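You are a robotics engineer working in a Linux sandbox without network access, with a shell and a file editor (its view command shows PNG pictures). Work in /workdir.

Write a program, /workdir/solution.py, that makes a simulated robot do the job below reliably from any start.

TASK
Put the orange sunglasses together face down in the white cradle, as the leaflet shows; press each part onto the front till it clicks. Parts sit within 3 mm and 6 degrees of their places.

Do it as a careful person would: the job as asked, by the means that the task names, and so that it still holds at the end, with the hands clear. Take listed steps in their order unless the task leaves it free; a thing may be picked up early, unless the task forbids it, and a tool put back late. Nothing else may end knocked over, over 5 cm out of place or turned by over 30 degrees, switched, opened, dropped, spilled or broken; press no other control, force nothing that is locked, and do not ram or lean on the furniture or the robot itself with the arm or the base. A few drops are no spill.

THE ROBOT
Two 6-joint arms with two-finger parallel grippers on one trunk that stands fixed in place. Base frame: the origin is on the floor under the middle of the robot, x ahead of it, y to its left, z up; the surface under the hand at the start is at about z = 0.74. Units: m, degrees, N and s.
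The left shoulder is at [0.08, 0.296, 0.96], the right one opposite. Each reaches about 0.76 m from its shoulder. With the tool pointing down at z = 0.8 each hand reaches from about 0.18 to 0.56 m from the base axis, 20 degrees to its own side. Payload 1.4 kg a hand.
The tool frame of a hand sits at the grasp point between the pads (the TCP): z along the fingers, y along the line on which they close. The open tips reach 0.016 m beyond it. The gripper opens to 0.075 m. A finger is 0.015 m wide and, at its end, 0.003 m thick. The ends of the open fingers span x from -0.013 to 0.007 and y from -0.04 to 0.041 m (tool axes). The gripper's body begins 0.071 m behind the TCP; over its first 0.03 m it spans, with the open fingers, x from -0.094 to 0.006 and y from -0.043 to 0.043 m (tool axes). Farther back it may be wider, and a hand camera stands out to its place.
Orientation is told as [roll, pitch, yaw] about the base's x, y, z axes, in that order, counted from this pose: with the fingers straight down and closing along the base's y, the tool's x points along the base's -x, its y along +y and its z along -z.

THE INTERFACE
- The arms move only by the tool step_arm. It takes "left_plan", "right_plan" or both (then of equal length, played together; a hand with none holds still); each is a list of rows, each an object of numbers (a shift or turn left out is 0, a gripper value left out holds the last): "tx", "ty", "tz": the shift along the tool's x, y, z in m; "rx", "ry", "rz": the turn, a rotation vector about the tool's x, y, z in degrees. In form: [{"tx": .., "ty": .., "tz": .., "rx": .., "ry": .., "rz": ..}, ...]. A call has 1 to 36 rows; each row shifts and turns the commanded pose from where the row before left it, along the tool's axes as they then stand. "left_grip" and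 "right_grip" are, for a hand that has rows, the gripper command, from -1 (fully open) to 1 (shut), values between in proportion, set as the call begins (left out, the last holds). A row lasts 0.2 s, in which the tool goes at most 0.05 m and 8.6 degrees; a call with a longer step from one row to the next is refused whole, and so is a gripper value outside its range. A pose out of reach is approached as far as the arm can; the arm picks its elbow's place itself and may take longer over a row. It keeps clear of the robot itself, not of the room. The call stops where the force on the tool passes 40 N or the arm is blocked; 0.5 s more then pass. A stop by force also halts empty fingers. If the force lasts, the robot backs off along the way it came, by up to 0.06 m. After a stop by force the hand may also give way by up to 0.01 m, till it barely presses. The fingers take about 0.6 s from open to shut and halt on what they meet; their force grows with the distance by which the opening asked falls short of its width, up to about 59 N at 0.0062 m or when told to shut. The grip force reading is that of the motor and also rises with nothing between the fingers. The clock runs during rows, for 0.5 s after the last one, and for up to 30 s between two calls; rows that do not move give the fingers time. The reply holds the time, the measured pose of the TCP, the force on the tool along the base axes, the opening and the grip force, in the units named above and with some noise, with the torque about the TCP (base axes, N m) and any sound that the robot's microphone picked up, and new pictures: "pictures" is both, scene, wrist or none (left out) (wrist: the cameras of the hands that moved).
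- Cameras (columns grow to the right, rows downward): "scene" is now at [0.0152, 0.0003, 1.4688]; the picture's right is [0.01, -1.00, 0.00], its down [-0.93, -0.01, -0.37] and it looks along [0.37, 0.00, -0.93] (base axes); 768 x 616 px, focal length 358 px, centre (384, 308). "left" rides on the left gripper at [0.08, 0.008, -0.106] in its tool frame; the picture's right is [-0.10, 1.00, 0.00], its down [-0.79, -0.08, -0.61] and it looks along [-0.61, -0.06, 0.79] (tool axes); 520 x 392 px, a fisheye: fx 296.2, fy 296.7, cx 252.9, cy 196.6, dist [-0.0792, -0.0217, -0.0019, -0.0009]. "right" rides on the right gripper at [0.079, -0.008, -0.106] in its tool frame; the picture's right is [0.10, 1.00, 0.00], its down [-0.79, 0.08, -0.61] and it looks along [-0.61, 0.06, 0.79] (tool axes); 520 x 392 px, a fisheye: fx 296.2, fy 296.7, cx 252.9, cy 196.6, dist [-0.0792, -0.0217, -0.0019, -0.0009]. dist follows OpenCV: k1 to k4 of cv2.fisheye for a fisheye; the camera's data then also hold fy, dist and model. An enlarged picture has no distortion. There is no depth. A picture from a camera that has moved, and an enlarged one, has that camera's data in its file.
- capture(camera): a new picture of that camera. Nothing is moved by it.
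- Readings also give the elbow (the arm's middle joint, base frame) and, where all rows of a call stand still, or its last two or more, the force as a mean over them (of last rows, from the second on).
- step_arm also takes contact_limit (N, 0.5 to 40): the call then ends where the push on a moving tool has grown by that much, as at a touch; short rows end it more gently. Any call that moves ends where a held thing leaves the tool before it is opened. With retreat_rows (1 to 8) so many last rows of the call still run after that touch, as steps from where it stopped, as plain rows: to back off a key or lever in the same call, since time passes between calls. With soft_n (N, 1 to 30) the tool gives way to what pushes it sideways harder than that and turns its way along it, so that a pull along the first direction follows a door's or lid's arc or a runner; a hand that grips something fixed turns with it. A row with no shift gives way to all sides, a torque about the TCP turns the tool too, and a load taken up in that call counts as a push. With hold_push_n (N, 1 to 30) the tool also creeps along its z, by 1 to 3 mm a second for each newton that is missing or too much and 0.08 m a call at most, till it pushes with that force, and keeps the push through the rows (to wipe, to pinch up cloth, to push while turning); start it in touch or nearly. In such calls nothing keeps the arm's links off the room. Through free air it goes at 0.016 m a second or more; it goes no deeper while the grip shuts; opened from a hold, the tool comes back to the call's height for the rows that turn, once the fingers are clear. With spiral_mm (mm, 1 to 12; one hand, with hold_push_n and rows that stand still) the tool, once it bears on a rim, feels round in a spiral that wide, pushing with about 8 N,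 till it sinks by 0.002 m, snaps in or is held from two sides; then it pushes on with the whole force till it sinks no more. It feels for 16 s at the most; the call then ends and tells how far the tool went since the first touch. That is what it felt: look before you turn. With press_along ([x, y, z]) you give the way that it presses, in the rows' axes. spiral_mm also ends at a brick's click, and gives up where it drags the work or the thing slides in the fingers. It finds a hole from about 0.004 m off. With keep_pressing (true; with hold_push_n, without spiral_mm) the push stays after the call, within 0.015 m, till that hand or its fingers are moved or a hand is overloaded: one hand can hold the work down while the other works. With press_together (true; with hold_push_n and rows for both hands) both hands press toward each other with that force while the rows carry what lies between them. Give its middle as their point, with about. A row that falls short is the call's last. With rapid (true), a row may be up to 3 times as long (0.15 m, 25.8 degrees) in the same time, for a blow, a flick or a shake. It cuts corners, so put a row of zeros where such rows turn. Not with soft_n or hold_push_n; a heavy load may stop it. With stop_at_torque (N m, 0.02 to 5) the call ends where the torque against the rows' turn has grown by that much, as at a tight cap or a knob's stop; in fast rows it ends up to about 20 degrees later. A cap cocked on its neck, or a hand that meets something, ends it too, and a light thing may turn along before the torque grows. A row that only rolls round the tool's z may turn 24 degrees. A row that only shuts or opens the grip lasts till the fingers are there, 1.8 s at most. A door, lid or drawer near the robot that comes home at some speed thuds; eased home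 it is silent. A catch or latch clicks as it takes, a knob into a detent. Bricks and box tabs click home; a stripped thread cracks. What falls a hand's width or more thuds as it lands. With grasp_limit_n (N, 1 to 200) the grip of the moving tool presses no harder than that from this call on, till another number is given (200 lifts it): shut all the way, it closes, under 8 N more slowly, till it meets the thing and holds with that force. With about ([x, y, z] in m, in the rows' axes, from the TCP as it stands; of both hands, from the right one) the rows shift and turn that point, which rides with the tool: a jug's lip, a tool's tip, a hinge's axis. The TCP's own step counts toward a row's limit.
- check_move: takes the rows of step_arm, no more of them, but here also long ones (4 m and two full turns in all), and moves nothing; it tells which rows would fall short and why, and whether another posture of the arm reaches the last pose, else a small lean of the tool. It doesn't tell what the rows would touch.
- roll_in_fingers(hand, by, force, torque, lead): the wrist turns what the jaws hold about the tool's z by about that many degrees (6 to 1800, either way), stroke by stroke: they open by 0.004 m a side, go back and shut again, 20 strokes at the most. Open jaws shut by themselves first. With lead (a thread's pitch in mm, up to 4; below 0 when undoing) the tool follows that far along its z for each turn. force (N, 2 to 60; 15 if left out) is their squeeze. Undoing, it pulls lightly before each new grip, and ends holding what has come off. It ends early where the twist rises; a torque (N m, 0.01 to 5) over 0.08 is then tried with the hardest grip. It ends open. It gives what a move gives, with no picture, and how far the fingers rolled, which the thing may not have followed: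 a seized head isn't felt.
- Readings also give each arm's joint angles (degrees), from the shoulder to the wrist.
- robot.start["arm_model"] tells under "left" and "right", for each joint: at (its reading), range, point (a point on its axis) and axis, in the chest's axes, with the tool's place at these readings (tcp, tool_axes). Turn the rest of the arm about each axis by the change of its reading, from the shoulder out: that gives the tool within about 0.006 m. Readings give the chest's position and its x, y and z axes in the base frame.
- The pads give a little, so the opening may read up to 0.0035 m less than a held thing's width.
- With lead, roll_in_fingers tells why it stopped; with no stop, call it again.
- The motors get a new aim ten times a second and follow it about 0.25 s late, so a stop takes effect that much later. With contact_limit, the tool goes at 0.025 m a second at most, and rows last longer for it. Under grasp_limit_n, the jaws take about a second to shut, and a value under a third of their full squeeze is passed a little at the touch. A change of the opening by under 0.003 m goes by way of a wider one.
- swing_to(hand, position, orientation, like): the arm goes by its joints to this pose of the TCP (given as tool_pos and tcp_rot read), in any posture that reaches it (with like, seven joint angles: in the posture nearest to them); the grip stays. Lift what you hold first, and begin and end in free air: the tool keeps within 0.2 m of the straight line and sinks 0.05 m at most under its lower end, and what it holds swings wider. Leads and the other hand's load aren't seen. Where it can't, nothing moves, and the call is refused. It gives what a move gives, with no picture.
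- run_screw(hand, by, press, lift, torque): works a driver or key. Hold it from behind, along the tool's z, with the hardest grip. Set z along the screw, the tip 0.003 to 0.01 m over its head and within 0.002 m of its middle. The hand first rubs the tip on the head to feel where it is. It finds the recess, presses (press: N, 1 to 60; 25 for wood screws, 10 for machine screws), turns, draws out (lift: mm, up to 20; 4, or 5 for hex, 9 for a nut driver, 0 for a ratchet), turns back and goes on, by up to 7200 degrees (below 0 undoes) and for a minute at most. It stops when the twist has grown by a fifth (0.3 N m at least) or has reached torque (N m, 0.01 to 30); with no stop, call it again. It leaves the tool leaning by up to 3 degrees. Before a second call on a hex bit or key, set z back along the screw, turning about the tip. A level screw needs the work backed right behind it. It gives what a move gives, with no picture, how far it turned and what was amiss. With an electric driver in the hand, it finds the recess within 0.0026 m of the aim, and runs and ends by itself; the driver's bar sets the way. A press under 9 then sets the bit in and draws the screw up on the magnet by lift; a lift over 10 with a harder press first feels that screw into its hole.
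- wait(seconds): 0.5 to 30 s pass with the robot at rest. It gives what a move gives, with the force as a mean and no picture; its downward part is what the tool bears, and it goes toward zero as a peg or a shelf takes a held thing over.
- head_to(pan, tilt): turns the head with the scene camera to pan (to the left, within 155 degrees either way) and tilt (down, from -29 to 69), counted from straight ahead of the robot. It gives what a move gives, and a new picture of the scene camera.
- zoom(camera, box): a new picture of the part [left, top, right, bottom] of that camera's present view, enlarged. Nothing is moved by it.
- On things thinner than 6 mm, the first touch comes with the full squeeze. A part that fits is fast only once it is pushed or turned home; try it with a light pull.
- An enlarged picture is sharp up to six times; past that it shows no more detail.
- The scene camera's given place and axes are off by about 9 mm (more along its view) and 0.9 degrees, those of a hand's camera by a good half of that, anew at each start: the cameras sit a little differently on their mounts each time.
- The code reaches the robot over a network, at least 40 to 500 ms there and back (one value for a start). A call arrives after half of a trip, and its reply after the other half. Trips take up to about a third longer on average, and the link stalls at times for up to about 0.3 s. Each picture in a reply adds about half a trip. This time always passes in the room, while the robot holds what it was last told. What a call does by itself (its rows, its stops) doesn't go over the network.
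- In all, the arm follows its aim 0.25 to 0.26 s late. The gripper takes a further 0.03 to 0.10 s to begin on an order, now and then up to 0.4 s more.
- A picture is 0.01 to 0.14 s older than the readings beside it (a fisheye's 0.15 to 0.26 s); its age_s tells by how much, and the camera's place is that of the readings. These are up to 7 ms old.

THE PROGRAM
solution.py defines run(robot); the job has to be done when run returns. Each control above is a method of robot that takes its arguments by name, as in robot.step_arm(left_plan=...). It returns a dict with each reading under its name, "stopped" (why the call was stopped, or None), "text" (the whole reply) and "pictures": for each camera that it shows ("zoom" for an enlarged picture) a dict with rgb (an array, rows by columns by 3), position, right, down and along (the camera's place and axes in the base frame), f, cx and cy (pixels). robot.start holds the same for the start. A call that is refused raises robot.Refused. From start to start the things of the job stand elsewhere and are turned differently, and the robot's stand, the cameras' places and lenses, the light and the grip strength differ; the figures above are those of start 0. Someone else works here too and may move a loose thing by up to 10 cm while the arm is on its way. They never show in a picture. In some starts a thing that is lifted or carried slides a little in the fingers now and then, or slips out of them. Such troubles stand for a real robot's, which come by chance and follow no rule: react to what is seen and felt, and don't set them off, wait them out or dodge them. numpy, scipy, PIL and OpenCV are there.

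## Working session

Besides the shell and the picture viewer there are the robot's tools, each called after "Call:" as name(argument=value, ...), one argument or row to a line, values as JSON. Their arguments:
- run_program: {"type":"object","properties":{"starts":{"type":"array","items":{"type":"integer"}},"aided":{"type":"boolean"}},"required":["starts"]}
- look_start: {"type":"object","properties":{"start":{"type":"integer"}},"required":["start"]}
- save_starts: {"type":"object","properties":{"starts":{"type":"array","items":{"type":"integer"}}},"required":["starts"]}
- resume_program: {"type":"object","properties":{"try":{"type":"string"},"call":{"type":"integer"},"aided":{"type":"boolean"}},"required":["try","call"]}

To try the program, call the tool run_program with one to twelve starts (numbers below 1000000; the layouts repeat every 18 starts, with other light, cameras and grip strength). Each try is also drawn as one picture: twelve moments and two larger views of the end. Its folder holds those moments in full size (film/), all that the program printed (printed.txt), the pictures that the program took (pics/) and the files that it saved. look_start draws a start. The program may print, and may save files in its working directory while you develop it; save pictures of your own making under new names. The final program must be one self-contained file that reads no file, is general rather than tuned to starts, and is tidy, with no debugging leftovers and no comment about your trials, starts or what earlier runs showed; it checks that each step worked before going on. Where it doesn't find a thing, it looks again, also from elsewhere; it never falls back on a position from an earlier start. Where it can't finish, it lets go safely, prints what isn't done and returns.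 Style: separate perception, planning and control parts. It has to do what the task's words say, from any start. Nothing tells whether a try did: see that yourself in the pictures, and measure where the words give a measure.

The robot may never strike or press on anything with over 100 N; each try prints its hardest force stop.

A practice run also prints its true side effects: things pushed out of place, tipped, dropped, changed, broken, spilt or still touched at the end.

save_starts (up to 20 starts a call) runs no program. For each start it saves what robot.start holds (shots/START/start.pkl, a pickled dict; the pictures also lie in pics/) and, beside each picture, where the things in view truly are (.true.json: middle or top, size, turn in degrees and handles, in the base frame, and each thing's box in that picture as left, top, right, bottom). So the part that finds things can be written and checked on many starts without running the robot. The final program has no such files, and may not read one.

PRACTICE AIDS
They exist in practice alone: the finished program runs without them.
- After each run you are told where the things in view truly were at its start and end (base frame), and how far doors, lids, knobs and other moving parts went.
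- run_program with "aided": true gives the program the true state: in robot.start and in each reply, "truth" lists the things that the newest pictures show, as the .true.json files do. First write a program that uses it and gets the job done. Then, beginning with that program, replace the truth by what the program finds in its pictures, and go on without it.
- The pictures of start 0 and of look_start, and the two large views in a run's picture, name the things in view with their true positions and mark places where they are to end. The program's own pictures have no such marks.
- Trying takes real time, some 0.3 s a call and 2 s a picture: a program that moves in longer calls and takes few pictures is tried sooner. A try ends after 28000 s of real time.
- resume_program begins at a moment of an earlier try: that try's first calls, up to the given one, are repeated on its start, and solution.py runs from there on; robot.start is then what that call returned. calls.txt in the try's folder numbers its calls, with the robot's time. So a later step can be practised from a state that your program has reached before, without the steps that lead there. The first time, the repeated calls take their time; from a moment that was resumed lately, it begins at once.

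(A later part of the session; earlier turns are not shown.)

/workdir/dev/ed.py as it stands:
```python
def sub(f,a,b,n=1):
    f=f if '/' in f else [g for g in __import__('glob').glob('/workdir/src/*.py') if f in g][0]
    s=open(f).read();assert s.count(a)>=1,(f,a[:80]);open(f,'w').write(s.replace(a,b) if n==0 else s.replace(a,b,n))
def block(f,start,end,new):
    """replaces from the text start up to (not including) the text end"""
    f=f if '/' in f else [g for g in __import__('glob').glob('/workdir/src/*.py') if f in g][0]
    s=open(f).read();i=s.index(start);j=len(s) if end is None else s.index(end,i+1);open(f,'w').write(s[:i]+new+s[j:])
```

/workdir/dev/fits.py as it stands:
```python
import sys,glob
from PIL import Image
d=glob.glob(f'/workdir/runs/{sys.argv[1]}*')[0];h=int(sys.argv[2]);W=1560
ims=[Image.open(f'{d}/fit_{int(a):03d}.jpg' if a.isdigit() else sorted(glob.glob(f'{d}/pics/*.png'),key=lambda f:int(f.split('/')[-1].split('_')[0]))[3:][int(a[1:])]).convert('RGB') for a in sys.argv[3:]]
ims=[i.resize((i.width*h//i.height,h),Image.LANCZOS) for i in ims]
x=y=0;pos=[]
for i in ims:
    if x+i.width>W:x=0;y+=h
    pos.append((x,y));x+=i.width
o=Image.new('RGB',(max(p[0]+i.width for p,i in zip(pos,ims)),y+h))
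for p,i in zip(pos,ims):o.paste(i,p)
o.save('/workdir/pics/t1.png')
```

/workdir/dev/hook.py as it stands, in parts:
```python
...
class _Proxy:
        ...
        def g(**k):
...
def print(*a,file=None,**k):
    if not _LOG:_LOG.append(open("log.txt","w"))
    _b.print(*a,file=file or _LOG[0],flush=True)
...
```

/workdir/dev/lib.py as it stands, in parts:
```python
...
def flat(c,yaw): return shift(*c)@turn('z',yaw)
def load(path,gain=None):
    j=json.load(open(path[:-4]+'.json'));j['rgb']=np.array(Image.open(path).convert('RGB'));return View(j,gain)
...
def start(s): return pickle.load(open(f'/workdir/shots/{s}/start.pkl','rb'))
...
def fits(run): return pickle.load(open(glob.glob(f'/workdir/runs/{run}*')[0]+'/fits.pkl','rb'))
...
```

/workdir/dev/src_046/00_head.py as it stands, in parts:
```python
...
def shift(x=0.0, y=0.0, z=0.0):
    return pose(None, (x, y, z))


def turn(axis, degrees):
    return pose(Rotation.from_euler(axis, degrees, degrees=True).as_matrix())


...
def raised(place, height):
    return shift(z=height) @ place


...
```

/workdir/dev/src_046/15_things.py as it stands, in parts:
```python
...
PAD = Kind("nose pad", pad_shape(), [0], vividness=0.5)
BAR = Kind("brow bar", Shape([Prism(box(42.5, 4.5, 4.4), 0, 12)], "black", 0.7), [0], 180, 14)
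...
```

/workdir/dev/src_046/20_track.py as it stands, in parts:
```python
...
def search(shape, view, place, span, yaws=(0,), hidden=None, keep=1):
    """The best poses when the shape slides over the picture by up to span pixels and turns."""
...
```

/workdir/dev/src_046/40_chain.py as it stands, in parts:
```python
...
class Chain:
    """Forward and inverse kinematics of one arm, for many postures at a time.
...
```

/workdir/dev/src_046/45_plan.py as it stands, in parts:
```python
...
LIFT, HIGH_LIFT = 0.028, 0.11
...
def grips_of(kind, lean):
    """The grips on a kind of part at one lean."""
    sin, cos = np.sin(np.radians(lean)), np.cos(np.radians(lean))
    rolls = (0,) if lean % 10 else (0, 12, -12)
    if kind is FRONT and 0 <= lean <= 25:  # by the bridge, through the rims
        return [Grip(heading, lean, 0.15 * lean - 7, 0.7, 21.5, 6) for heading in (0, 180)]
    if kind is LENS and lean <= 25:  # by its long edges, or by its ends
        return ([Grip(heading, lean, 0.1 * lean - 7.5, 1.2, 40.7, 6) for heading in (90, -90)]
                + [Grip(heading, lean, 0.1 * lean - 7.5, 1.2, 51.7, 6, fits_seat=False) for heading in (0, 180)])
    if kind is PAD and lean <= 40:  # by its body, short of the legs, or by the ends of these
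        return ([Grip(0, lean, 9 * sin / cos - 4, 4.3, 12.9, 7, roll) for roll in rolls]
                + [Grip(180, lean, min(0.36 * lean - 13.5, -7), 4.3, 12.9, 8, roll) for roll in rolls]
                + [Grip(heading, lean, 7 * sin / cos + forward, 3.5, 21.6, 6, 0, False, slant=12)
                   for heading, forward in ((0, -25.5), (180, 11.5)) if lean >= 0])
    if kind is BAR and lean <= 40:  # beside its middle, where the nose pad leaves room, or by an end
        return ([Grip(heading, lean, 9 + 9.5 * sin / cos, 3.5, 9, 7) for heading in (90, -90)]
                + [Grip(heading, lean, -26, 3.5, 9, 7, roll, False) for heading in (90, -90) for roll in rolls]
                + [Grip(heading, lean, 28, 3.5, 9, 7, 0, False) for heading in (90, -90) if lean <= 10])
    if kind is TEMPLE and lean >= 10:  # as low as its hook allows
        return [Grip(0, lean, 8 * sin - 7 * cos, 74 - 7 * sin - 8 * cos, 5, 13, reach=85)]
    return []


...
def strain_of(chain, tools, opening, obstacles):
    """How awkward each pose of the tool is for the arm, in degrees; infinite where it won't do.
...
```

View /workdir/pics/t1.png

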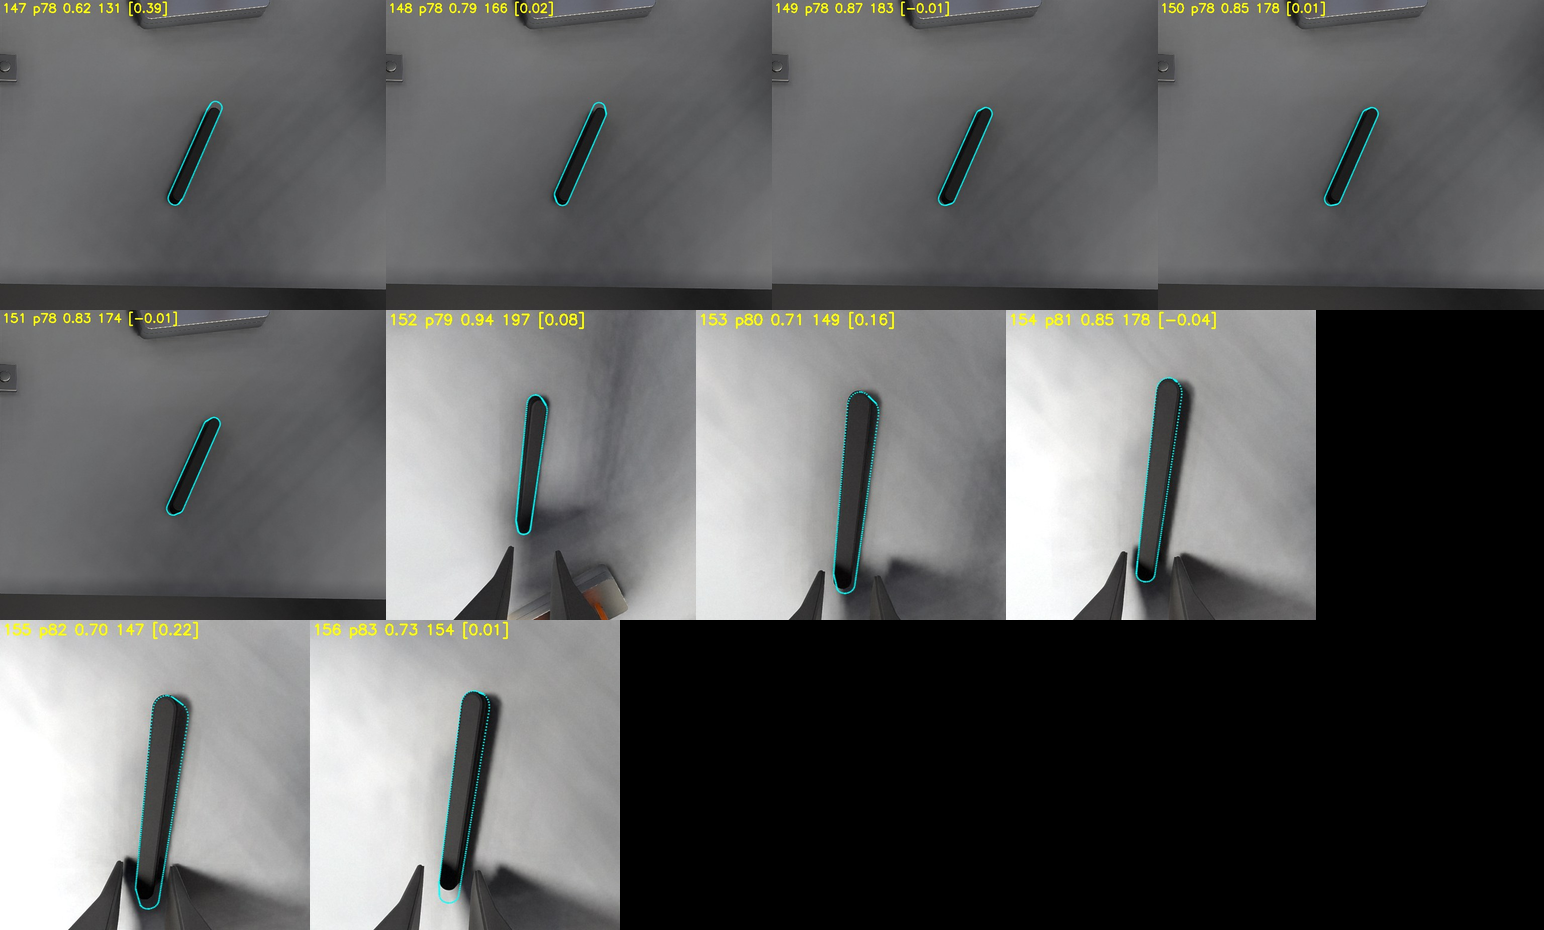

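```bash
cd /workdir && grep -n "^13[0-9] \|^14[0-5] " runs/046_start2046/trace.txt | cut -c1-220; cat dev/lib.py
```

```text
70:130 step_arm left {'left_plan': 32, 'left_grip': 0.28} t 302.0 [0.2245, -0.0255, 0.8082] [-2.0, 3.8, 1.0] 0.027 0.2 None []
71:132 step_arm left {'left_plan': 12} t 305.9 [0.2138, -0.0311, 0.7792] [-0.5, 0.5, 1.9] 0.027 0.0 None []
72:133 step_arm left {'left_plan': 12} t 309.1 [0.2125, -0.0294, 0.7776] [-0.1, -0.2, 1.9] 0.027 0.0 None []
73:135 step_arm left {'left_plan': 16} t 313.8 [0.2124, -0.0291, 0.7655] [-0.9, 1.5, 1.3] 0.027 0.1 None []
74:136 step_arm left {'left_plan': 5} t 315.6 [0.2121, -0.0291, 0.7624] [-0.2, 0.4, 10.2] 0.027 0.0 None []
75:138 step_arm left {'left_plan': 17} t 320.4 [0.2137, -0.0291, 0.7653] [-1.0, 0.2, 2.2] 0.027 0.1 None []
76:140 step_arm left {'left_plan': 18} t 325.5 [0.2094, -0.0335, 0.7656] [-0.3, 0.3, 0.7] 0.027 0.0 None []
77:142 step_arm left {'left_plan': 2} t 327.3 [0.2095, -0.0334, 0.7655] [-0.7, 1.1, 2.3] 0.027 0.1 None []
78:143 step_arm left {'left_plan': 4, 'left_grip': 0.28} t 328.9 [0.2095, -0.0333, 0.7654] [-0.7, 0.8, 1.4] 0.027 0.1 None []
79:144 step_arm left {'left_plan': 8} t 331.4 [0.2181, -0.0334, 0.8045] [-0.5, 0.2, -2.2] 0.027 0.0 None []
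80:145 step_arm left {'left_plan': 34} t 339.0 [0.2264, 0.5003, 0.9576] [3.2, 2.5, 1.0] 0.027 0.1 None []
import sys,pickle,json,glob,os
for f in sorted(glob.glob('/workdir/src/[0-8]*.py')): exec(compile(open(f).read(),f,'exec'))
from PIL import Image
sys.path.insert(0,'/workdir/dev');from sheet import sheet
def flat(c,yaw): return shift(*c)@turn('z',yaw)
def load(path,gain=None):
    j=json.load(open(path[:-4]+'.json'));j['rgb']=np.array(Image.open(path).convert('RGB'));return View(j,gain)
def overlay(view,shape,place,hidden=None,im=None,col=(0,255,255),up=1):
    if im is None: im=cv2.resize(np.clip(view.rgb,0,255).astype(np.uint8),None,fx=up,fy=up,interpolation=cv2.INTER_CUBIC)
    ch=shape.contour(view,place,hidden);px,_=view.project_edges(*shape.contour_points(place,ch))
    for u in (px+.5)*up-.5: cv2.circle(im,tuple(np.round(u*8).astype(int)),5,col,-1,cv2.LINE_AA,3)
    return im
def truth(s): return json.load(open(glob.glob(f'/workdir/shots/{s}/pics/*scene.true.json')[0]))['things']
def start(s): return pickle.load(open(f'/workdir/shots/{s}/start.pkl','rb'))
def tw(M): return np.round(to_twist(M)*[1e3,1e3,1e3,57.3,57.3,57.3],1)
def pics(run):
    d=glob.glob(f'/workdir/runs/{run}*')[0]
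    return sorted(glob.glob(f'{d}/pics/*.png'),key=lambda f:int(f.split('/')[-1].split('_')[0]))[3:]
def fits(run): return pickle.load(open(glob.glob(f'/workdir/runs/{run}*')[0]+'/fits.pkl','rb'))
def mask_of(f,i,v): return None if f['hidden'][i] is None else np.unpackbits(f['hidden'][i])[:v.size[0]*v.size[1]].reshape(v.size[::-1])
def note(*a):
    if a[0] is None: a[1].swells=a[2]
```

```bash
cd /workdir && python3 - <<'E'
import glob,re
for f in sorted(glob.glob('runs/0[34]*/log.txt')):
    if f[5:8] in('043',) or int(f[5:8])<36: continue
    cur=''
    for l in open(f):
        m=re.search(r'== (\w+ ?\w*?) (left|right) ',l)
        if m: cur=m.group(1)
        if ' found' in l or ' locate ' in l:
            t=[float(x) for x in re.findall(r'tilt ([\d.]+)',l)]
            if t and max(t)>3.5: print(f[5:18],cur,l.strip()[:130])
E
cat dev/plans.py; python3 dev/fits.py 046_start2046 390 101 102 103 125
```

```text
036_start83/l left lens [114 f86 p54] locate 0.79 126 (406.6,313.5,756.7 yaw -98.4 tilt 4.5)
036_start83/l left lens [171 f138 p73] found ['(412.8,131.2,752.1 yaw -87.3 tilt 13.5)']
036_start83/l left lens [173 f139 p74] locate 0.0 0 (412.8,131.2,752.1 yaw -87.3 tilt 13.5)
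036_start83/l left lens [174 f140 p75] locate 0.93 149 (403.5,129.7,767.6 yaw -85.9 tilt 15.3)
036_start83/l left lens [177 f141 p76] locate 0.89 142 (403.7,130.3,768.3 yaw -86.6 tilt 15.5)
036_start83/l left lens [179 f142 p77] locate 0.89 142 (403.8,130.1,768.1 yaw -86.5 tilt 15.4)
036_start83/l left lens [181 f143 p78] locate 0.88 141 (403.9,130.0,768.4 yaw -86.8 tilt 16.0)
036_start83/l left lens [183 f144 p79] locate 0.88 141 (403.4,129.3,768.2 yaw -86.8 tilt 15.6)
036_start83/l left lens [190 f149 p81] found ['(410.6,130.5,752.0 yaw -86.3 tilt 8.8)']
036_start83/l left lens [192 f150 p82] locate 0.0 0 (410.6,130.5,752.0 yaw -86.3 tilt 8.8)
036_start83/l left lens [193 f151 p83] locate 0.8 128 (397.4,126.9,764.5 yaw -84.4 tilt 9.8)
036_start83/l left lens [195 f152 p84] locate 0.85 136 (396.7,125.9,764.7 yaw -85.1 tilt 10.3)
036_start83/l left lens [197 f153 p85] locate 0.77 123 (397.3,126.9,764.0 yaw -84.9 tilt 10.9)
036_start83/l left lens [199 f154 p86] locate 0.79 126 (397.3,126.9,763.9 yaw -84.9 tilt 10.9)
036_start83/l left lens [201 f155 p87] locate 0.78 125 (397.7,127.4,763.8 yaw -84.9 tilt 10.9)
036_start83/l left lens [208 f160 p89] found ['(411.5,130.8,752.0 yaw -82.7 tilt 6.6)']
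036_start83/l left lens [210 f161 p90] locate 0.0 0 (411.5,130.8,752.0 yaw -82.7 tilt 6.6)
036_start83/l left lens [211 f162 p91] locate 0.88 137 (398.7,127.4,764.2 yaw -81.9 tilt 8.0)
036_start83/l left lens [215 f163 p92] locate 0.87 139 (398.8,127.7,764.4 yaw -82.2 tilt 7.6)
036_start83/l left lens [217 f164 p93] locate 0.82 131 (399.0,127.2,764.1 yaw -82.2 tilt 8.0)
036_start83/l left lens [219 f165 p94] locate 0.82 132 (398.8,126.9,763.9 yaw -82.3 tilt 8.0)
036_start83/l left lens [221 f166 p95] locate 0.84 134 (398.8,127.1,764.0 yaw -82.2 tilt 8.1)
036_start83/l right temple [595 f655 p260] found ['(483.0,-145.4,759.4 yaw -45.3 tilt 8.2)']
036_start83/l right temple [597 f657 p261] locate 0.03 10 (483.4,-153.4,759.8 yaw -45.2 tilt 8.1)
036_start83/l right temple [598 f659 p262] locate 0.02 7 (481.8,-154.5,760.5 yaw -45.3 tilt 8.1)
036_start83/l right temple [604 f664 p264] found ['(488.3,-143.6,759.4 yaw -46.4 tilt 9.3)']
036_start83/l right temple [606 f666 p265] locate 0.03 9 (482.4,-153.9,761.0 yaw -46.4 tilt 9.3)
036_start83/l right temple [607 f668 p266] locate 0.03 10 (481.8,-153.3,761.5 yaw -46.4 tilt 9.3)
036_start83/l right temple [613 f673 p268] found ['(488.4,-143.7,759.4 yaw -44.9 tilt 9.3)']
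036_start83/l right temple [615 f675 p269] locate 0.03 9 (481.9,-154.1,761.1 yaw -44.9 tilt 9.3)
036_start83/l right temple [616 f677 p270] locate 0.03 8 (482.5,-153.6,761.5 yaw -44.9 tilt 9.3)
036_start83/l right temple [638 f696 p278] found ['(491.3,-147.5,759.7 yaw -7.9 tilt 6.5)']
036_start83/l right temple [640 f698 p279] locate 0.04 12 (480.3,-153.2,760.9 yaw -7.9 tilt 6.6)
036_start83/l right temple [641 f700 p280] locate 0.04 12 (481.3,-153.5,761.2 yaw -7.9 tilt 6.6)
036_start83/l right temple [647 f705 p282] found ['(491.4,-147.5,759.7 yaw -8.0 tilt 6.6)']
036_start83/l right temple [649 f707 p283] locate 0.04 12 (480.6,-153.5,760.9 yaw -8.0 tilt 6.7)
036_start83/l right temple [650 f709 p284] locate 0.05 14 (480.7,-153.7,761.2 yaw -8.0 tilt 6.7)
040_start1005 brow bar [239 f220 p108] found ['(524.6,-167.1,760.0 yaw -73.0 tilt 0.0)', '(174.3,535.2,761.9 yaw -0.5 tilt 12.0)']
040_start1005 brow bar [242 f226 p111] found ['(524.6,-167.1,760.0 yaw -73.0 tilt 0.0)', '(174.4,543.8,761.9 yaw 0.2 tilt 12.1)']
040_start1057 left temple [271 f258 p117] locate 0.87 257 (496.8,-194.8,758.2 yaw -107.9 tilt 7.4)
040_start1057 left temple [274 f260 p118] locate 0.77 228 (487.7,-192.2,764.4 yaw -105.3 tilt 5.7)
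040_start1057 left temple [276 f262 p119] locate 0.95 226 (488.4,-192.9,764.3 yaw -104.2 tilt 5.3)
040_start1057 left temple [278 f264 p120] locate 0.97 235 (488.9,-193.1,764.3 yaw -102.4 tilt 4.8)
040_start1057 left temple [336 f335 p143] found ['(487.7,-258.0,760.7 yaw -116.6 tilt 3.9)']
040_start1057 right temple [340 f345 p145] locate 0.83 246 (485.9,-253.3,758.5 yaw -114.6 tilt 5.5)
040_start1057 right temple [344 f347 p146] locate 0.84 247 (486.1,-254.0,757.6 yaw -111.9 tilt 5.9)
040_start1057 right temple [346 f349 p147] locate 0.75 214 (485.8,-254.3,757.5 yaw -110.4 tilt 6.0)
040_start1057 right temple [348 f351 p148] locate 0.76 218 (486.2,-254.2,757.4 yaw -107.9 tilt 6.6)
041_start2015 brow bar [256 f228 p111] found ['(381.0,-178.8,760.1 yaw -126.4 tilt 4.9)', '(415.5,-129.4,760.0 yaw -108.7 tilt 0.0)']
041_start2015 left temple [297 f273 p130] found ['(382.4,-180.0,760.1 yaw -126.8 tilt 5.0)']
041_start2015 right temple [301 f278 p132] locate 0.65 191 (383.4,-184.4,759.0 yaw -118.9 tilt 5.0)
041_start2015 right temple [303 f279 p133] locate 0.95 280 (383.3,-185.3,758.4 yaw -117.0 tilt 4.8)
041_start2015 right temple [305 f280 p134] locate 0.9 265 (381.8,-184.8,758.4 yaw -116.4 tilt 4.6)
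041_start2015 right temple [307 f281 p135] locate 0.97 278 (382.0,-184.8,758.2 yaw -116.8 tilt 4.8)
041_start2015 right temple [309 f282 p136] locate 0.95 279 (382.0,-184.6,758.1 yaw -116.4 tilt 4.7)
042_start2018 right lens [138 f67 p60] found ['(315.7,137.0,764.0 yaw -73.6 tilt 0.0)', '(462.6,6.3,752.2 yaw 174.0 tilt 26.2)']
042_start2018 right lens [141 f73 p63] found ['(319.4,131.2,764.0 yaw -73.6 tilt 0.0)', '(466.2,-0.5,752.2 yaw 172.6 tilt 26.3)']
042_start2018 right lens [144 f79 p66] found ['(319.4,131.2,764.0 yaw -73.7 tilt 0.0)', '(466.2,-0.5,752.2 yaw 172.5 tilt 26.3)']
042_start2018 right lens [147 f85 p69] found ['(313.1,143.6,764.0 yaw 106.4 tilt 0.0)', '(459.5,14.2,752.2 yaw 175.8 tilt 25.7)']
042_start2018 right lens [149 f90 p70] locate 0.73 111 (442.8,10.0,796.8 yaw -15.7 tilt 31.5)
042_start2018 right lens [153 f91 p71] locate 0.71 113 (440.6,14.1,803.2 yaw -18.4 tilt 33.1)
042_start2018 right lens [155 f92 p72] locate 0.72 115 (441.3,16.9,802.3 yaw -17.1 tilt 34.2)
042_start2018 right lens [157 f93 p73] locate 0.72 116 (440.4,17.3,801.1 yaw -17.6 tilt 34.6)
042_start2018 right lens [159 f94 p74] locate 0.73 117 (439.9,17.3,800.2 yaw -18.2 tilt 34.1)
042_start2019 front [55 f25 p25] found ['(512.9,263.2,752.1 yaw -93.1 tilt 10.6)']
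042_start2019 front [57 f26 p26] locate 1.0 745 (512.8,264.1,752.7 yaw -93.3 tilt 10.4)
042_start2019 front [60 f27 p27] locate 0.99 686 (512.2,264.4,752.7 yaw -93.3 tilt 10.3)
042_start2019 front [62 f28 p28] locate 0.98 658 (511.7,263.9,752.3 yaw -93.4 tilt 10.4)
042_start2019 right lens [129 f66 p57] found ['(352.6,190.4,764.0 yaw 72.9 tilt 0.0)', '(410.3,238.7,752.1 yaw 74.0 tilt 13.6)']
042_start2019 right lens [132 f67 p58] locate 0.92 148 (412.4,240.2,745.0 yaw 73.8 tilt 15.4)
042_start2019 right lens [135 f68 p59] locate 0.96 153 (412.2,241.5,744.6 yaw 73.9 tilt 15.6)
042_start2019 right lens [137 f69 p60] locate 0.92 147 (412.4,240.9,744.5 yaw 73.8 tilt 15.7)
042_start2019 right lens [139 f70 p61] locate 0.94 150 (412.2,241.1,744.2 yaw 73.7 tilt 15.6)
042_start2019 right lens [141 f71 p62] locate 0.94 150 (412.4,239.8,743.6 yaw 73.5 tilt 15.8)
042_start2019 right lens [155 f78 p67] found ['(353.4,191.1,764.0 yaw 72.6 tilt 0.0)', '(381.2,146.5,752.1 yaw 41.2 tilt 15.1)']
042_start2019 right lens [199 f129 p85] found ['(380.5,145.5,752.1 yaw -138.8 tilt 15.1)']
042_start2019 left lens [201 f130 p86] locate 0.91 146 (383.6,150.2,746.1 yaw -138.6 tilt 15.6)
042_start2019 left lens [204 f131 p87] locate 0.96 148 (383.5,148.9,744.5 yaw -138.1 tilt 17.0)
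042_start2019 left lens [206 f132 p88] locate 0.91 128 (383.2,149.1,743.9 yaw -138.3 tilt 17.2)
042_start2019 left lens [208 f133 p89] locate 0.95 131 (383.3,149.1,743.7 yaw -138.1 tilt 17.2)
042_start2019 left lens [210 f134 p90] locate 0.94 128 (383.4,149.2,743.8 yaw -138.2 tilt 17.2)
042_start2021 right lens [176 f106 p80] found ['(348.4,254.4,764.0 yaw 76.1 tilt 0.0)', '(420.6,35.4,752.1 yaw 117.2 tilt 15.5)']
042_start2021 right lens [179 f107 p81] locate 0.96 154 (411.4,35.0,765.3 yaw 117.2 tilt 13.8)
042_start2021 right lens [181 f108 p82] locate 0.91 146 (411.9,34.7,766.9 yaw 117.2 tilt 14.0)
042_start2021 right lens [183 f109 p83] locate 0.89 143 (411.9,34.9,766.5 yaw 117.1 tilt 14.0)
042_start2021 right lens [199 f117 p89] locate 0.99 159 (384.6,30.5,766.3 yaw -20.4 tilt 6.6)
042_start2021 right lens [202 f118 p90] locate 0.96 154 (384.3,30.3,766.2 yaw -20.4 tilt 7.2)
042_start2021 right lens [204 f119 p91] locate 0.98 157 (384.1,29.9,766.2 yaw -20.5 tilt 7.6)
042_start2021 brow bar [377 f257 p158] found ['(500.9,59.6,746.4 yaw 160.7 tilt 22.1)']
042_start2021 brow bar [379 f262 p159] locate 0.76 159 (490.9,65.5,754.6 yaw -26.4 tilt 27.6)
042_start2021 brow bar [381 f263 p160] locate 0.66 113 (495.9,68.1,757.9 yaw -28.0 tilt 38.2)
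042_start2021 brow bar [383 f264 p161] locate 0.61 105 (497.0,76.5,756.9 yaw -26.4 tilt 30.2)
042_start2021 brow bar [385 f265 p162] locate 0.53 112 (496.9,77.8,757.2 yaw -24.9 tilt 29.3)
042_start2021 brow bar [387 f266 p163] locate 0.49 103 (492.1,81.8,759.4 yaw -23.4 tilt 30.9)
042_start2021 brow bar [394 f271 p165] found ['(500.7,59.6,746.4 yaw -19.4 tilt 21.8)']
042_start2021 brow bar [396 f276 p166] locate 0.8 167 (496.9,62.1,752.5 yaw -27.1 tilt 29.0)
042_start2021 brow bar [398 f277 p167] locate 0.56 107 (489.8,71.2,757.5 yaw -34.7 tilt 37.7)
042_start2021 brow bar [400 f278 p168] locate 0.51 88 (488.3,81.4,759.1 yaw -35.8 tilt 28.5)
042_start2021 brow bar [402 f279 p169] locate 0.51 108 (491.6,79.5,758.2 yaw -33.6 tilt 25.8)
042_start2021 brow bar [404 f280 p170] locate 0.5 104 (487.5,82.0,761.6 yaw -31.8 tilt 22.8)
042_start2022 right lens [136 f71 p60] found ['(408.3,367.8,764.0 yaw 122.8 tilt 0.0)', '(390.5,149.5,752.0 yaw 128.1 tilt 8.8)']
042_start2022 right lens [138 f72 p61] locate 0.0 0 (390.5,149.5,752.0 yaw -51.9 tilt 8.8)
042_start2022 right lens [139 f73 p62] locate 0.99 159 (383.5,146.3,768.3 yaw -52.8 tilt 10.5)
042_start2022 right lens [142 f74 p63] locate 0.96 154 (383.3,146.8,768.2 yaw -52.9 tilt 10.8)
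042_start2022 right lens [144 f75 p64] locate 0.96 153 (383.2,146.4,768.0 yaw -52.9 tilt 10.8)
042_start2022 right lens [160 f83 p70] locate 0.98 156 (387.4,142.5,768.6 yaw 121.6 tilt 8.8)
042_start2022 right lens [162 f84 p71] locate 0.96 154 (387.4,141.9,769.0 yaw 121.1 tilt 9.0)
042_start2022 right lens [164 f85 p72] locate 0.94 151 (388.0,142.7,769.1 yaw 121.3 tilt 9.1)
046_start2042 nose pad [181 f151 p78] found ['(280.0,-181.8,746.2 yaw 150.7 tilt 13.8)']
046_start2042 brow bar [183 f152 p79] locate 0.94 197 (281.4,-189.9,741.4 yaw 151.3 tilt 5.0)
046_start2042 brow bar [185 f153 p80] locate 0.71 149 (281.9,-191.4,745.1 yaw 150.5 tilt 12.1)
046_start2042 brow bar [187 f154 p81] locate 0.85 178 (279.6,-192.3,739.8 yaw 149.5 tilt 10.5)
046_start2042 brow bar [189 f155 p82] locate 0.7 147 (280.9,-191.2,748.7 yaw 149.2 tilt 23.1)
046_start2042 brow bar [191 f156 p83] locate 0.73 154 (281.0,-191.8,748.5 yaw 149.3 tilt 24.2)
exec(open('/workdir/dev/lib.py').read())
import time
C=pickle.load(open('/workdir/dev/cradles.pkl','rb'))
class H:
    def __init__(s,st,side): s.side=side;s.chain=Chain(st,side)
N={'frame front':FRONT,'sun lens':LENS,'nose pad':PAD,'brow bar':BAR,'temple arm':TEMPLE}
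for s in map(int,sys.argv[1:]) if sys.argv[1:] else range(18):
    st=start(s);T=truth(s);hands=[H(st,'left'),H(st,'right')];cr=raised(levelled(C[s]),0.762)
    lf=[t for t in T if t['name']=='leaflet']
    ob=leaflet_points(flat([*lf[0]['centre'][:2],.74],lf[0]['yaw'])) if lf else np.zeros((0,3))
    busy=np.array([t['centre'][:2] for t in T]+[cr[:2,3]])
    g=np.array([[x,y,.74] for x in np.arange(.2,.6,.02) for y in np.arange(-.4,.4,.02)])
    g=g[np.linalg.norm(g[:,None,:2]-busy,axis=2).min(1)>.12];spots=[]
    for p in sorted(g,key=lambda p:np.hypot(p[0]-.36,.5*p[1])):
        if len(spots)<10 and all(np.linalg.norm(p-q)>.06 for q in spots):spots.append(p)
    out=[f'{s} cr{cr[:2,3].round(2)}']
    for t in T:
        k=N.get(t['name'])
        if k is None: continue
        src=flat([*t['centre'][:2],k.rests[0]],t['yaw'])@shift(*-k.shape.middle[:2])
        step=[x for x in STEPS if x.kind is k][0]
        tr=plan_transfer(hands,k,src,cr@step.seat,spots,ob,np.zeros((0,3)),[])
        out.append(f"{k.name[:3]}:"+('NONE' if tr is None else f"{tr.hand.side[0]}{tr.grip.lean}/{tr.grip.heading}={tr.cost:.0f}{'*'*(tr.stop is not None)}"))
    ob2=np.vstack([ob]+[apply(cr@x.seat,TEMPLE.shape.points[::20]) for x in STEPS if x.kind is TEMPLE])
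    for h in hands:
        v=plan_viewpoint(h.chain,cr[:3,3],ob2);out.append('V-' if v is None else f"V{np.linalg.norm(v[:3,3]-cr[:3,3])*1e3:.0f}/{180-tilt_of(v):.0f}")
    p=plan_touch(hands,cr,.036,ob2)
    if p:
        v=plan_viewpoint(p[0].chain,cr[:3,3],ob2)
        r=v is not None and plan_route(p[0].chain,p[0].chain.solve(v)[0][0],p[0].chain.solve(raised(p[1],LIFT))[0][0],hand_boxes(.075),ob2)
        out.append(f"T{p[0].side[0]}{180-tilt_of(p[1]):.0f} {bool(r)}")
    else: out.append('T-')
    print(*out,flush=True)
```

```bash
cd /workdir && cat > dev/q.py <<'E'
exec(open('/workdir/dev/lib.py').read())
out=[]
for d in sorted(glob.glob('/workdir/runs/04[0-6]*')+glob.glob('/workdir/runs/03[6-9]*')):
    try:F=pickle.load(open(d+'/fits.pkl','rb'))
    except: continue
    for i,f in enumerate(F):
        if f['tones']==['black'] and len(f['slack'])==6 and abs(f['slack'][2]-.02)<1e-9 and abs(f['slack'][3]-.015)<1e-9:
            out.append((round(f['support'],2),d[-13:],i,round(float(f['swells'][0])*1e3,2) if f['swells'] is not None else None,round((np.linalg.norm(f['place'][:3,3])-np.linalg.norm(f['prior'][:3,3]))*1e3)))
for o in sorted(out): print(o)
E
python3 dev/q.py | awk 'NR<=40 || NR%8==0'
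```

```text
(np.float64(0.4), '042_start2021', 238, 0.0, -5)
(np.float64(0.62), '046_start2042', 147, 0.39, -41)
(np.float64(0.65), '042_start2021', 267, 0.36, -49)
(np.float64(0.73), '042_start2021', 253, 0.37, -56)
(np.float64(0.73), '042_start2021', 281, 0.31, -55)
(np.float64(0.74), '042_start2021', 243, 0.33, -57)
(np.float64(0.76), '041_start2015', 180, -0.05, 6)
(np.float64(0.76), '045_start2033', 158, -0.09, 12)
(np.float64(0.86), '042_start2020', 208, 0.15, -28)
(np.float64(0.86), '042_start2020', 218, 0.16, -35)
(np.float64(0.87), '042_start2020', 193, 0.15, -31)
(np.float64(0.87), '042_start2020', 198, 0.16, -27)
(np.float64(1.0), '040_start1005', 163, -0.05, 3)
(np.float64(1.0), '040_start1057', 196, -0.06, -11)
(np.float64(1.0), '041_start2011', 158, -0.06, 1)
(np.float64(1.0), '041_start2012', 174, -0.03, 11)
(np.float64(1.0), '041_start2013', 160, -0.02, 24)
(np.float64(1.0), '041_start2014', 174, -0.05, 13)
(np.float64(1.0), '041_start2016', 174, -0.06, 10)
(np.float64(1.0), '042_start2020', 186, -0.07, -7)
(np.float64(1.0), '042_start2021', 232, -0.06, 3)
(np.float64(1.0), '042_start2022', 186, -0.04, 12)
(np.float64(1.0), '042_start2022', 192, -0.04, 9)
(np.float64(1.0), '044_start2023', 195, -0.11, -1)
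(np.float64(1.0), '044_start2024', 166, -0.01, -1)
(np.float64(1.0), '044_start2025', 181, -0.07, -27)
(np.float64(1.0), '045_start2026', 150, -0.11, 1)
(np.float64(1.0), '045_start2027', 139, 0.03, 12)
(np.float64(1.0), '045_start2028', 136, -0.07, -8)
(np.float64(1.0), '045_start2029', 193, -0.05, -15)
(np.float64(1.0), '045_start2030', 156, -0.02, -1)
(np.float64(1.0), '045_start2031', 146, 0.01, -4)
(np.float64(1.0), '045_start2034', 184, -0.05, 8)
(np.float64(1.0), '045_start2035', 166, -0.02, 0)
(np.float64(1.0), '045_start2035', 175, -0.09, -4)
(np.float64(1.0), '045_start2036', 160, -0.1, 12)
(np.float64(1.0), '045_start2037', 139, -0.08, 15)
(np.float64(1.0), '046_start2032', 135, -0.07, 0)
(np.float64(1.0), '046_start2038', 133, -0.03, -14)
(np.float64(1.0), '046_start2039', 164, -0.1, 8)
(np.float64(1.0), '046_start2047', 170, -0.05, 14)
(np.float64(1.0), 's/040_start83', 177, 0.0, 23)
```

View /workdir/pics/t1.png

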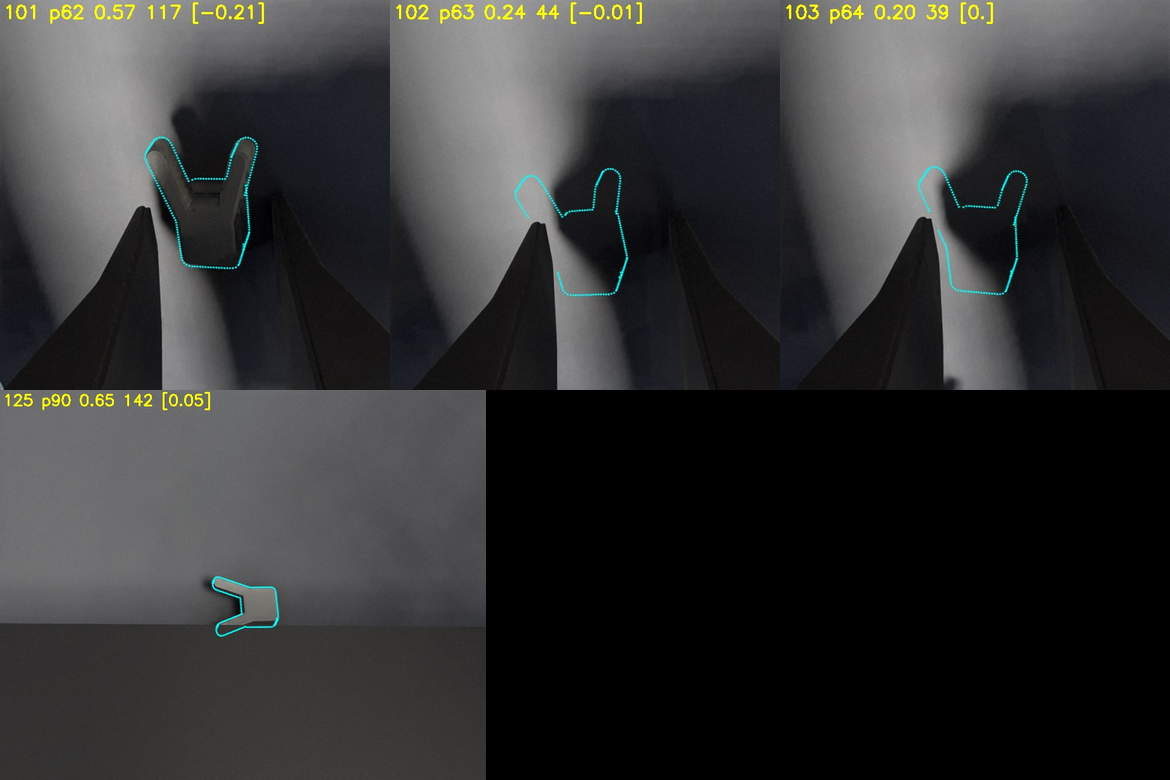

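```bash
cd /workdir && cat > dev/cover.py <<'E'
exec(open('/workdir/dev/lib.py').read())
import time
C=pickle.load(open('/workdir/dev/cradles.pkl','rb'))
class H:
    def __init__(s,st,side): s.side=side;s.chain=Chain(st,side)
st=start(12);hands=[H(st,'left'),H(st,'right')]
kind={'pad':PAD,'bar':BAR}[sys.argv[1]]
grips=[g for lean in range(-15,60,5) for g in grips_of(kind,lean)]
print(len(grips))
T=np.array([g.tool for g in grips]);no=np.zeros((0,3))
for x in map(float,sys.argv[2].split(',')):
  for y in (0,-.09,-.18,-.3):
    row=[]
    for yaw in range(0,kind.period,30 if kind is PAD else 15):
        src=flat([x,y,.74],yaw)@shift(*-kind.shape.middle[:2])
        tools=np.array([src@turn('z',f)@T for f in range(0,360,kind.period)])
        tools=np.stack([tools,raised(tools,LIFT),tools@shift(z=-grips[0].reach)])
        s=np.array([strain_of(h.chain,tools,grips[0].opening,no).max(0) for h in hands])+[.5*g.slant for g in grips]
        row.append('  - ' if not np.isfinite(s.min()) else f'{s.min():4.0f}')
    print(x,f'{y:5}',*row,flush=True)
E
(time python3 dev/cover.py pad 0.18,0.19,0.2,0.21,0.23) 2>&1 | head -24 & python3 dev/cover.py bar 0.19,0.21,0.23 > /tmp/bar.txt; wait; cat /tmp/bar.txt
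```

```text
66
0.18     0   -    -    -    -    -    -    -    -   219  135  219   - 
0.18 -0.09   -    -    -    -    -    -    -    -   219  135  219   - 
0.18 -0.18   -    -    -    -    -    -    -    -   219  135  219   - 
0.18  -0.3   -    -    -    -    -    -    -    -   219   -   219   - 
0.19     0   -    -    -    -    -    -    -   133  140  110  140  133
0.19 -0.09   -    -    -    -    -    -    -   133  140  110  140  133
0.19 -0.18   -    -    -    -    -    -    -   133  140  110  140  133
0.19  -0.3   -    -    -    -    -    -    -   133  151  179  151  133
0.2     0  108   -   228  151  228   -   108   53   93  110   93   53
0.2 -0.09  108   -   228  151  228   -   108   53  110  110   93   53
0.2 -0.18  108   -   228  151  228   -   108   53  110  110  110   53
0.2  -0.3  108   -   228   -   228   -   108   53  151  115  151   53
0.21     0   28   70   89  110   89   70   28   22   15   15   15   22
0.21 -0.09   28   70  151  110   89   70   28   22   15   15   15   22
0.21 -0.18   28   70  151  110   89   70   28   22   15   15   15   22
0.21  -0.3   28   70  151  219  151   70   28   22   15   15   15   22
0.23     0    0   10   15  110   15   10    0   10   10   10   10   10
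0.23 -0.09    0   10   15  110   15   10    0   10   10   10   10   10
0.23 -0.18    0   10   15  110   15   10    0   10   10   10   10   10
0.23  -0.3    0   10   15  115   15   10    0   10   10   10   10   10

real	0m19.157s
user	0m18.790s
84
0.19     0   15   15   15   10  101  128   -   128  101   10   15   15
0.19 -0.09   15   15   15   10  101  128   -   128  101   10   15   15
0.19 -0.18   15   15   15   10  101  128   -   128  101   10   15   15
0.19  -0.3   15   15   15   11  101  132   -    -   101   15   15   15
0.21     0   10   10   10   10   10   27   21   27   10   10   10   10
0.21 -0.09   10   10   10   10   10   27   21   27   10   10   10   10
0.21 -0.18   10   10   10   10   10   27   21   27   10   10   10   10
0.21  -0.3   10   10   10   10   10   41   21   59   10   10   10   10
0.23     0   10   10   10   10   10    0    0    0   10   10   10   10
0.23 -0.09   10   10   10   10   10    0    0    1   10   10   10   10
0.23 -0.18   10   10   10   10   10    0    0    0   10   10   10   10
0.23  -0.3   10   10   10   10   10    0    0    0   10   10   10   10
```

```bash
cd /workdir && python3 - <<'E'
exec(open('/workdir/dev/ed.py').read())
sub('45_plan',"    rolls = (0,) if lean % 10 else (0, 12, -12)\n","    rolls = (0,) if lean % 10 else (0, 12, -12, 24, -24) if lean <= 10 else (0, 12, -12)\n")
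E
python3 dev/cover.py pad 0.18,0.19,0.2,0.21 > /tmp/pad.txt & python3 dev/cover.py bar 0.18,0.19 > /tmp/bar.txt; wait; cat /tmp/pad.txt /tmp/bar.txt; grep -h "==" runs/0[34]*/log.txt | grep -c "lean -"; grep -h "lean -" runs/0[34]*/log.txt | cut -c1-120 | head -20
```

```text
78
0.18     0   -    -    -    -    -    -    -    -   219  135  219   - 
0.18 -0.09   -    -    -    -    -    -    -    -   219  135  219   - 
0.18 -0.18   -    -    -    -    -    -    -    -   219  135  219   - 
0.18  -0.3   -    -    -    -    -    -    -    -   219   -   219   - 
0.19     0  104   -    -    -    -    -   104   95  140  110  140   95
0.19 -0.09  104   -    -    -    -    -   104   95  140  110  140   95
0.19 -0.18  104   -    -    -    -    -   104   95  140  110  140   95
0.19  -0.3  104   -    -    -    -    -   104   95  151  179  151   95
0.2     0   24  108  228  151  228  108   24   34   93  110   93   34
0.2 -0.09   24  108  228  151  228  108   24   34  110  110   93   34
0.2 -0.18   24  108  228  151  228  108   24   34  110  110  110   34
0.2  -0.3   24  108  228   -   228  108   24   34  150  115  150   34
0.21     0   24   34   89  110   89   34   24   22   15   15   15   22
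0.21 -0.09   24   34  151  110   89   34   24   22   15   15   15   22
0.21 -0.18   24   34  151  110   89   34   24   22   15   15   15   22
0.21  -0.3   24   34  151  219  151   34   24   22   15   15   15   22
96
0.18     0  110  110  110   50   -    -    -    -    -    50  110  110
0.18 -0.09  110  110  110   50   -    -    -    -    -    50  110  110
0.18 -0.18  110  110  110   50   -    -    -    -    -    50  110  110
0.18  -0.3  115  115  115   50   -    -    -    -    -    50  115  115
0.19     0   15   15   15   10  101  128   89  128  101   10   15   15
0.19 -0.09   15   15   15   10  101  128   89  128  101   10   15   15
0.19 -0.18   15   15   15   10  101  128   89  128  101   10   15   15
0.19  -0.3   15   15   15   11  101  132   89  137  101   15   15   15
22
[137 f101 p59] == nose pad left lean -5 heading 0 cost 22 (294.4,8.8,740.0 yaw 120.0 tilt 0.0)
[178 f138 p77] == brow bar right lean -10 heading -90 cost 26 (284.0,-88.0,740.0 yaw 30.0 tilt 0.0)
[135 f87 p61] == left lens right lean -5 heading -90 cost 22 (316.0,-220.0,740.0 yaw 30.0 tilt 0.0)
[144 f89 p64] == left lens right lean -5 heading 90 cost 22 (328.0,-228.0,740.0 yaw 90.0 tilt 0.0)
[220 f186 p91] == brow bar right lean -5 heading -90 cost 22 (340.0,-20.0,740.0 yaw 60.0 tilt 0.0)
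[100 f75 p47] == left lens left lean -10 heading -90 cost 26 (260.0,84.0,740.0 yaw 30.0 tilt 0.0)
[153 f108 p66] == nose pad left lean -15 heading 0 cost 30 (289.6,-72.8,740.0 yaw -60.0 tilt 0.0)
[83 f57 p42] == right lens left lean -10 heading 0 cost 26 (312.0,128.0,740.0 yaw 150.0 tilt 0.0)
[141 f96 p61] == left lens left lean -15 heading 180 cost 30 (312.0,128.0,740.0 yaw 0.0 tilt 0.0)
[138 f108 p62] == nose pad left lean -10 heading 0 cost 26 (342.4,-15.2,740.0 yaw 120.0 tilt 0.0)
[165 f123 p73] == nose pad left lean -10 heading 0 cost 26 (350.4,-15.2,740.0 yaw 120.0 tilt 0.0)
[199 f184 p90] == brow bar right lean -15 heading -90 cost 31 (304.0,-80.0,740.0 yaw 30.0 tilt 0.0)
[176 f70 p72] == right lens right lean -10 heading 0 cost 75 (288.0,-208.0,740.0 yaw 0.0 tilt 0.0)
[68 f43 p35] == right lens left lean -15 heading 180 cost 30 (244.0,0.0,740.0 yaw 90.0 tilt 0.0)
[118 f78 p53] == left lens left lean -15 heading 180 cost 70 (244.0,0.0,740.0 yaw 90.0 tilt 0.0)
[187 f119 p78] == nose pad left lean -10 heading 0 cost 66 (289.6,-80.8,740.0 yaw -60.0 tilt 0.0)
[139 f104 p62] == nose pad left lean -10 heading 0 cost 26 (350.4,-19.2,740.0 yaw 120.0 tilt 0.0)
[77 f51 p39] == right lens left lean -10 heading 0 cost 29 (480.0,-52.0,740.0 yaw 120.0 tilt 0.0)
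[134 f90 p58] == left lens left lean -15 heading 0 cost 30 (316.0,212.0,740.0 yaw 0.0 tilt 0.0)
[64 f38 p32] == right lens left lean -15 heading 180 cost 30 (248.0,0.0,740.0 yaw 90.0 tilt 0.0)
```

```bash
cd /workdir && grep -l "leant" runs/*/trace.txt; python3 dev/brief.py 046 | grep -v "^$" | cut -c1-330 | sed -n '1,200p' | grep -n "2047" ; sed -n '/== right lens/,/== left lens/p' runs/046_start2047/log.txt | cut -c1-190
```

```text
runs/046_start2042/trace.txt
92:##### 046_start2047
[65 f38 p32] == right lens left lean 25 heading -90 cost 18 False
[68 f39 p33] locate 0.95 152 (348.1,193.8,762.4 yaw 53.1 tilt 0.4)
[68 f39 p33] seen [  0.4   3.1 -46.4  -0.1   0.8   0.4]
[71 f40 p34] locate 0.99 158 (348.3,194.6,761.9 yaw 53.2 tilt 0.5)
[71 f40 p34] seen [ -5.4  -0.5 -14.3   0.1  -0.2  -0. ]
[73 f41 p35] locate 0.96 153 (348.4,194.8,761.6 yaw 53.2 tilt 0.6)
[73 f41 p35] seen [ 0.3 -0.1 -1.   0.1  0.1 -0. ]
[76 f42 p36] load 0.98 0.9 0.0398 [ 0.3  0.8  0.3  1.2 -0.3  0.2] [ 0.7  0.   0.7  1.1 -0.6  0.3]
[79 f43 p37] load 1.0 0.1 0.0398 [-0.  -0.1 -0.   0.2  0.1  0.4] [ 0.7 -0.1  0.7  1.3 -0.5  0.7]
[82 f51 p39] look [ 3.2 -0.9 15.9  0.2 -0.3 -0.3] 0.91 [-0.8  1.4 -0.2 -0.   0.  -0.1] 0.99 0.84 [-0.7 -0.   0.5] 2.0 
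[84 f55 p40] look [ 0.9 -0.4 13.8  0.1 -0.2 -0.2] 0.9 [-0.2  1.1 -0.1 -0.2 -0.1 -0.1] 0.98 0.83 [-0.8  0.   0.5] 1.9 
[86 f59 p41] look [-0.   0.   4.5 -0.   0.2  0. ] 0.87 [-0.6  0.4  0.  -0.  -0.1 -0. ] 0.98 0.78 [-0.8 -0.   0.6] 1.2 
[87 f59 p41] down 1.8 [-5.4, 3.0, 4.8] clicks 0 elbow 60.1
[94 f63 p42] finger 1.4 [0.0, 0.4, 3.8] 0
[95 f63 p42] press 4.1 [-1.9, 2.2, 8.1] 0
[96 f63 p42] press 6.8 [-5.6, 4.2, 12.6] 0
[97 f63 p42] press 10.3 [-0.3, 2.6, 19.1] 0
[98 f63 p42] press 13.2 [0.5, 2.5, 22.6] 0
[99 f63 p42] press 16.1 [-1.8, 5.6, 26.6] 0
[106 f67 p43] finger 0.7 [-0.8, 1.5, 3.2] 0
[107 f67 p43] press 3.5 [-2.1, 1.8, 8.5] 0
[108 f67 p43] press 6.6 [0.1, 2.5, 13.6] 0
[109 f67 p43] press 9.7 [-3.6, 4.1, 18.0] 0
[110 f67 p43] press 12.5 [-1.8, 5.1, 22.9] 0
[111 f67 p43] press 15.5 [-2.4, 4.8, 27.6] 0
[115 f72 p45] locate 0.69 110 (444.1,-32.6,766.0 yaw -91.2 tilt 0.7)
[115 f72 p45] home 2.5
[115 f72 p45] TROUBLE the right lens didn't click
[122 f74 p48] found ['(295.4,121.7,764.0 yaw 53.6 tilt 0.0)', '(445.6,-32.6,764.0 yaw 90.7 tilt 0.0)']
[122 f74 p48] == right lens right lean 5 heading 90 cost 4 False
[124 f75 p49] locate 0.82 131 (442.7,-31.1,764.6 yaw -89.3 tilt 0.3)
[124 f75 p49] seen [  7.6  -7.5 -47.8   0.6   0.3   0.9]
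[126 f76 p50] locate 0.71 114 (443.6,-31.7,764.7 yaw -89.6 tilt 0.6)
[126 f76 p50] seen [ -2.7   0.3 -14.2   0.2  -0.1  -0.3]
[128 f77 p51] locate 0.66 106 (443.6,-31.9,765.1 yaw -89.6 tilt 0.6)
[128 f77 p51] seen [-0.9  0.1 -0.3  0.1 -0.2  0. ]
[131 f78 p52] load 0.9 0.5 0.0398 [ 0.2 -0.4  0.3 -0.5  0.1  0.8] [ 1.  -0.1  0.2 -0.5 -0.3  0.9]
[133 f79 p53] load 0.93 0.3 0.0398 [ 0.1  0.   0.  -0.7  0.1 -0.5] [ 1.1 -0.1  0.2 -1.2 -0.1  0.4]
[136 f87 p55] look [-1.6  1.9 20.3  0.3 -0.  -1.1] 0.93 [ 0.3 -0.2 -0.9 -0.1  0.2 -0.3] 0.95 0.94 [ 1.3 -0.2  0.6] 1.6 
[138 f91 p56] look [-0.4 -0.2 13.8 -0.  -0.3 -0. ] 0.97 [ 0.2 -0.1 -0.2 -0.1  0.5 -0.2] 0.98 0.95 [ 1.4 -0.2  0.6] 1.0 
[140 f95 p57] look [ 0.3 -0.6  3.5  0.1  0.1  0.2] 0.95 [-0.3 -0.2 -0.3 -0.1 -0.1 -0.1] 0.96 0.94 [ 1.5 -0.2  0.5] 1.1 
[142 f99 p58] look [-0.   1.   4.6  0.1  0.2 -0. ] 0.98 [ 0.2 -0.3 -0.3 -0.1 -0.1  0.1] 0.98 0.96 [ 1.6 -0.2  0.6] 1.9 
[144 f103 p59] look [-0.4 -0.1  3.8 -0.3  0.   0.3] 0.97 [ 0.3  0.  -0.4 -0.  -0.1 -0.2] 0.96 0.97 [ 1.8 -0.2  0.4] 1.3 
[145 f103 p59] down 1.9 [1.5, 2.5, 5.3] clicks 0 elbow 64.2
[152 f107 p60] finger 1.2 [-2.4, -2.2, 4.1] 0
[153 f107 p60] press 3.4 [1.6, 1.9, 10.1] 1
[157 f108 p62] found ['(295.4,121.7,764.0 yaw 53.6 tilt 0.0)']
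[157 f108 p62] == left lens left lean 10 heading -90 cost 7 False
```

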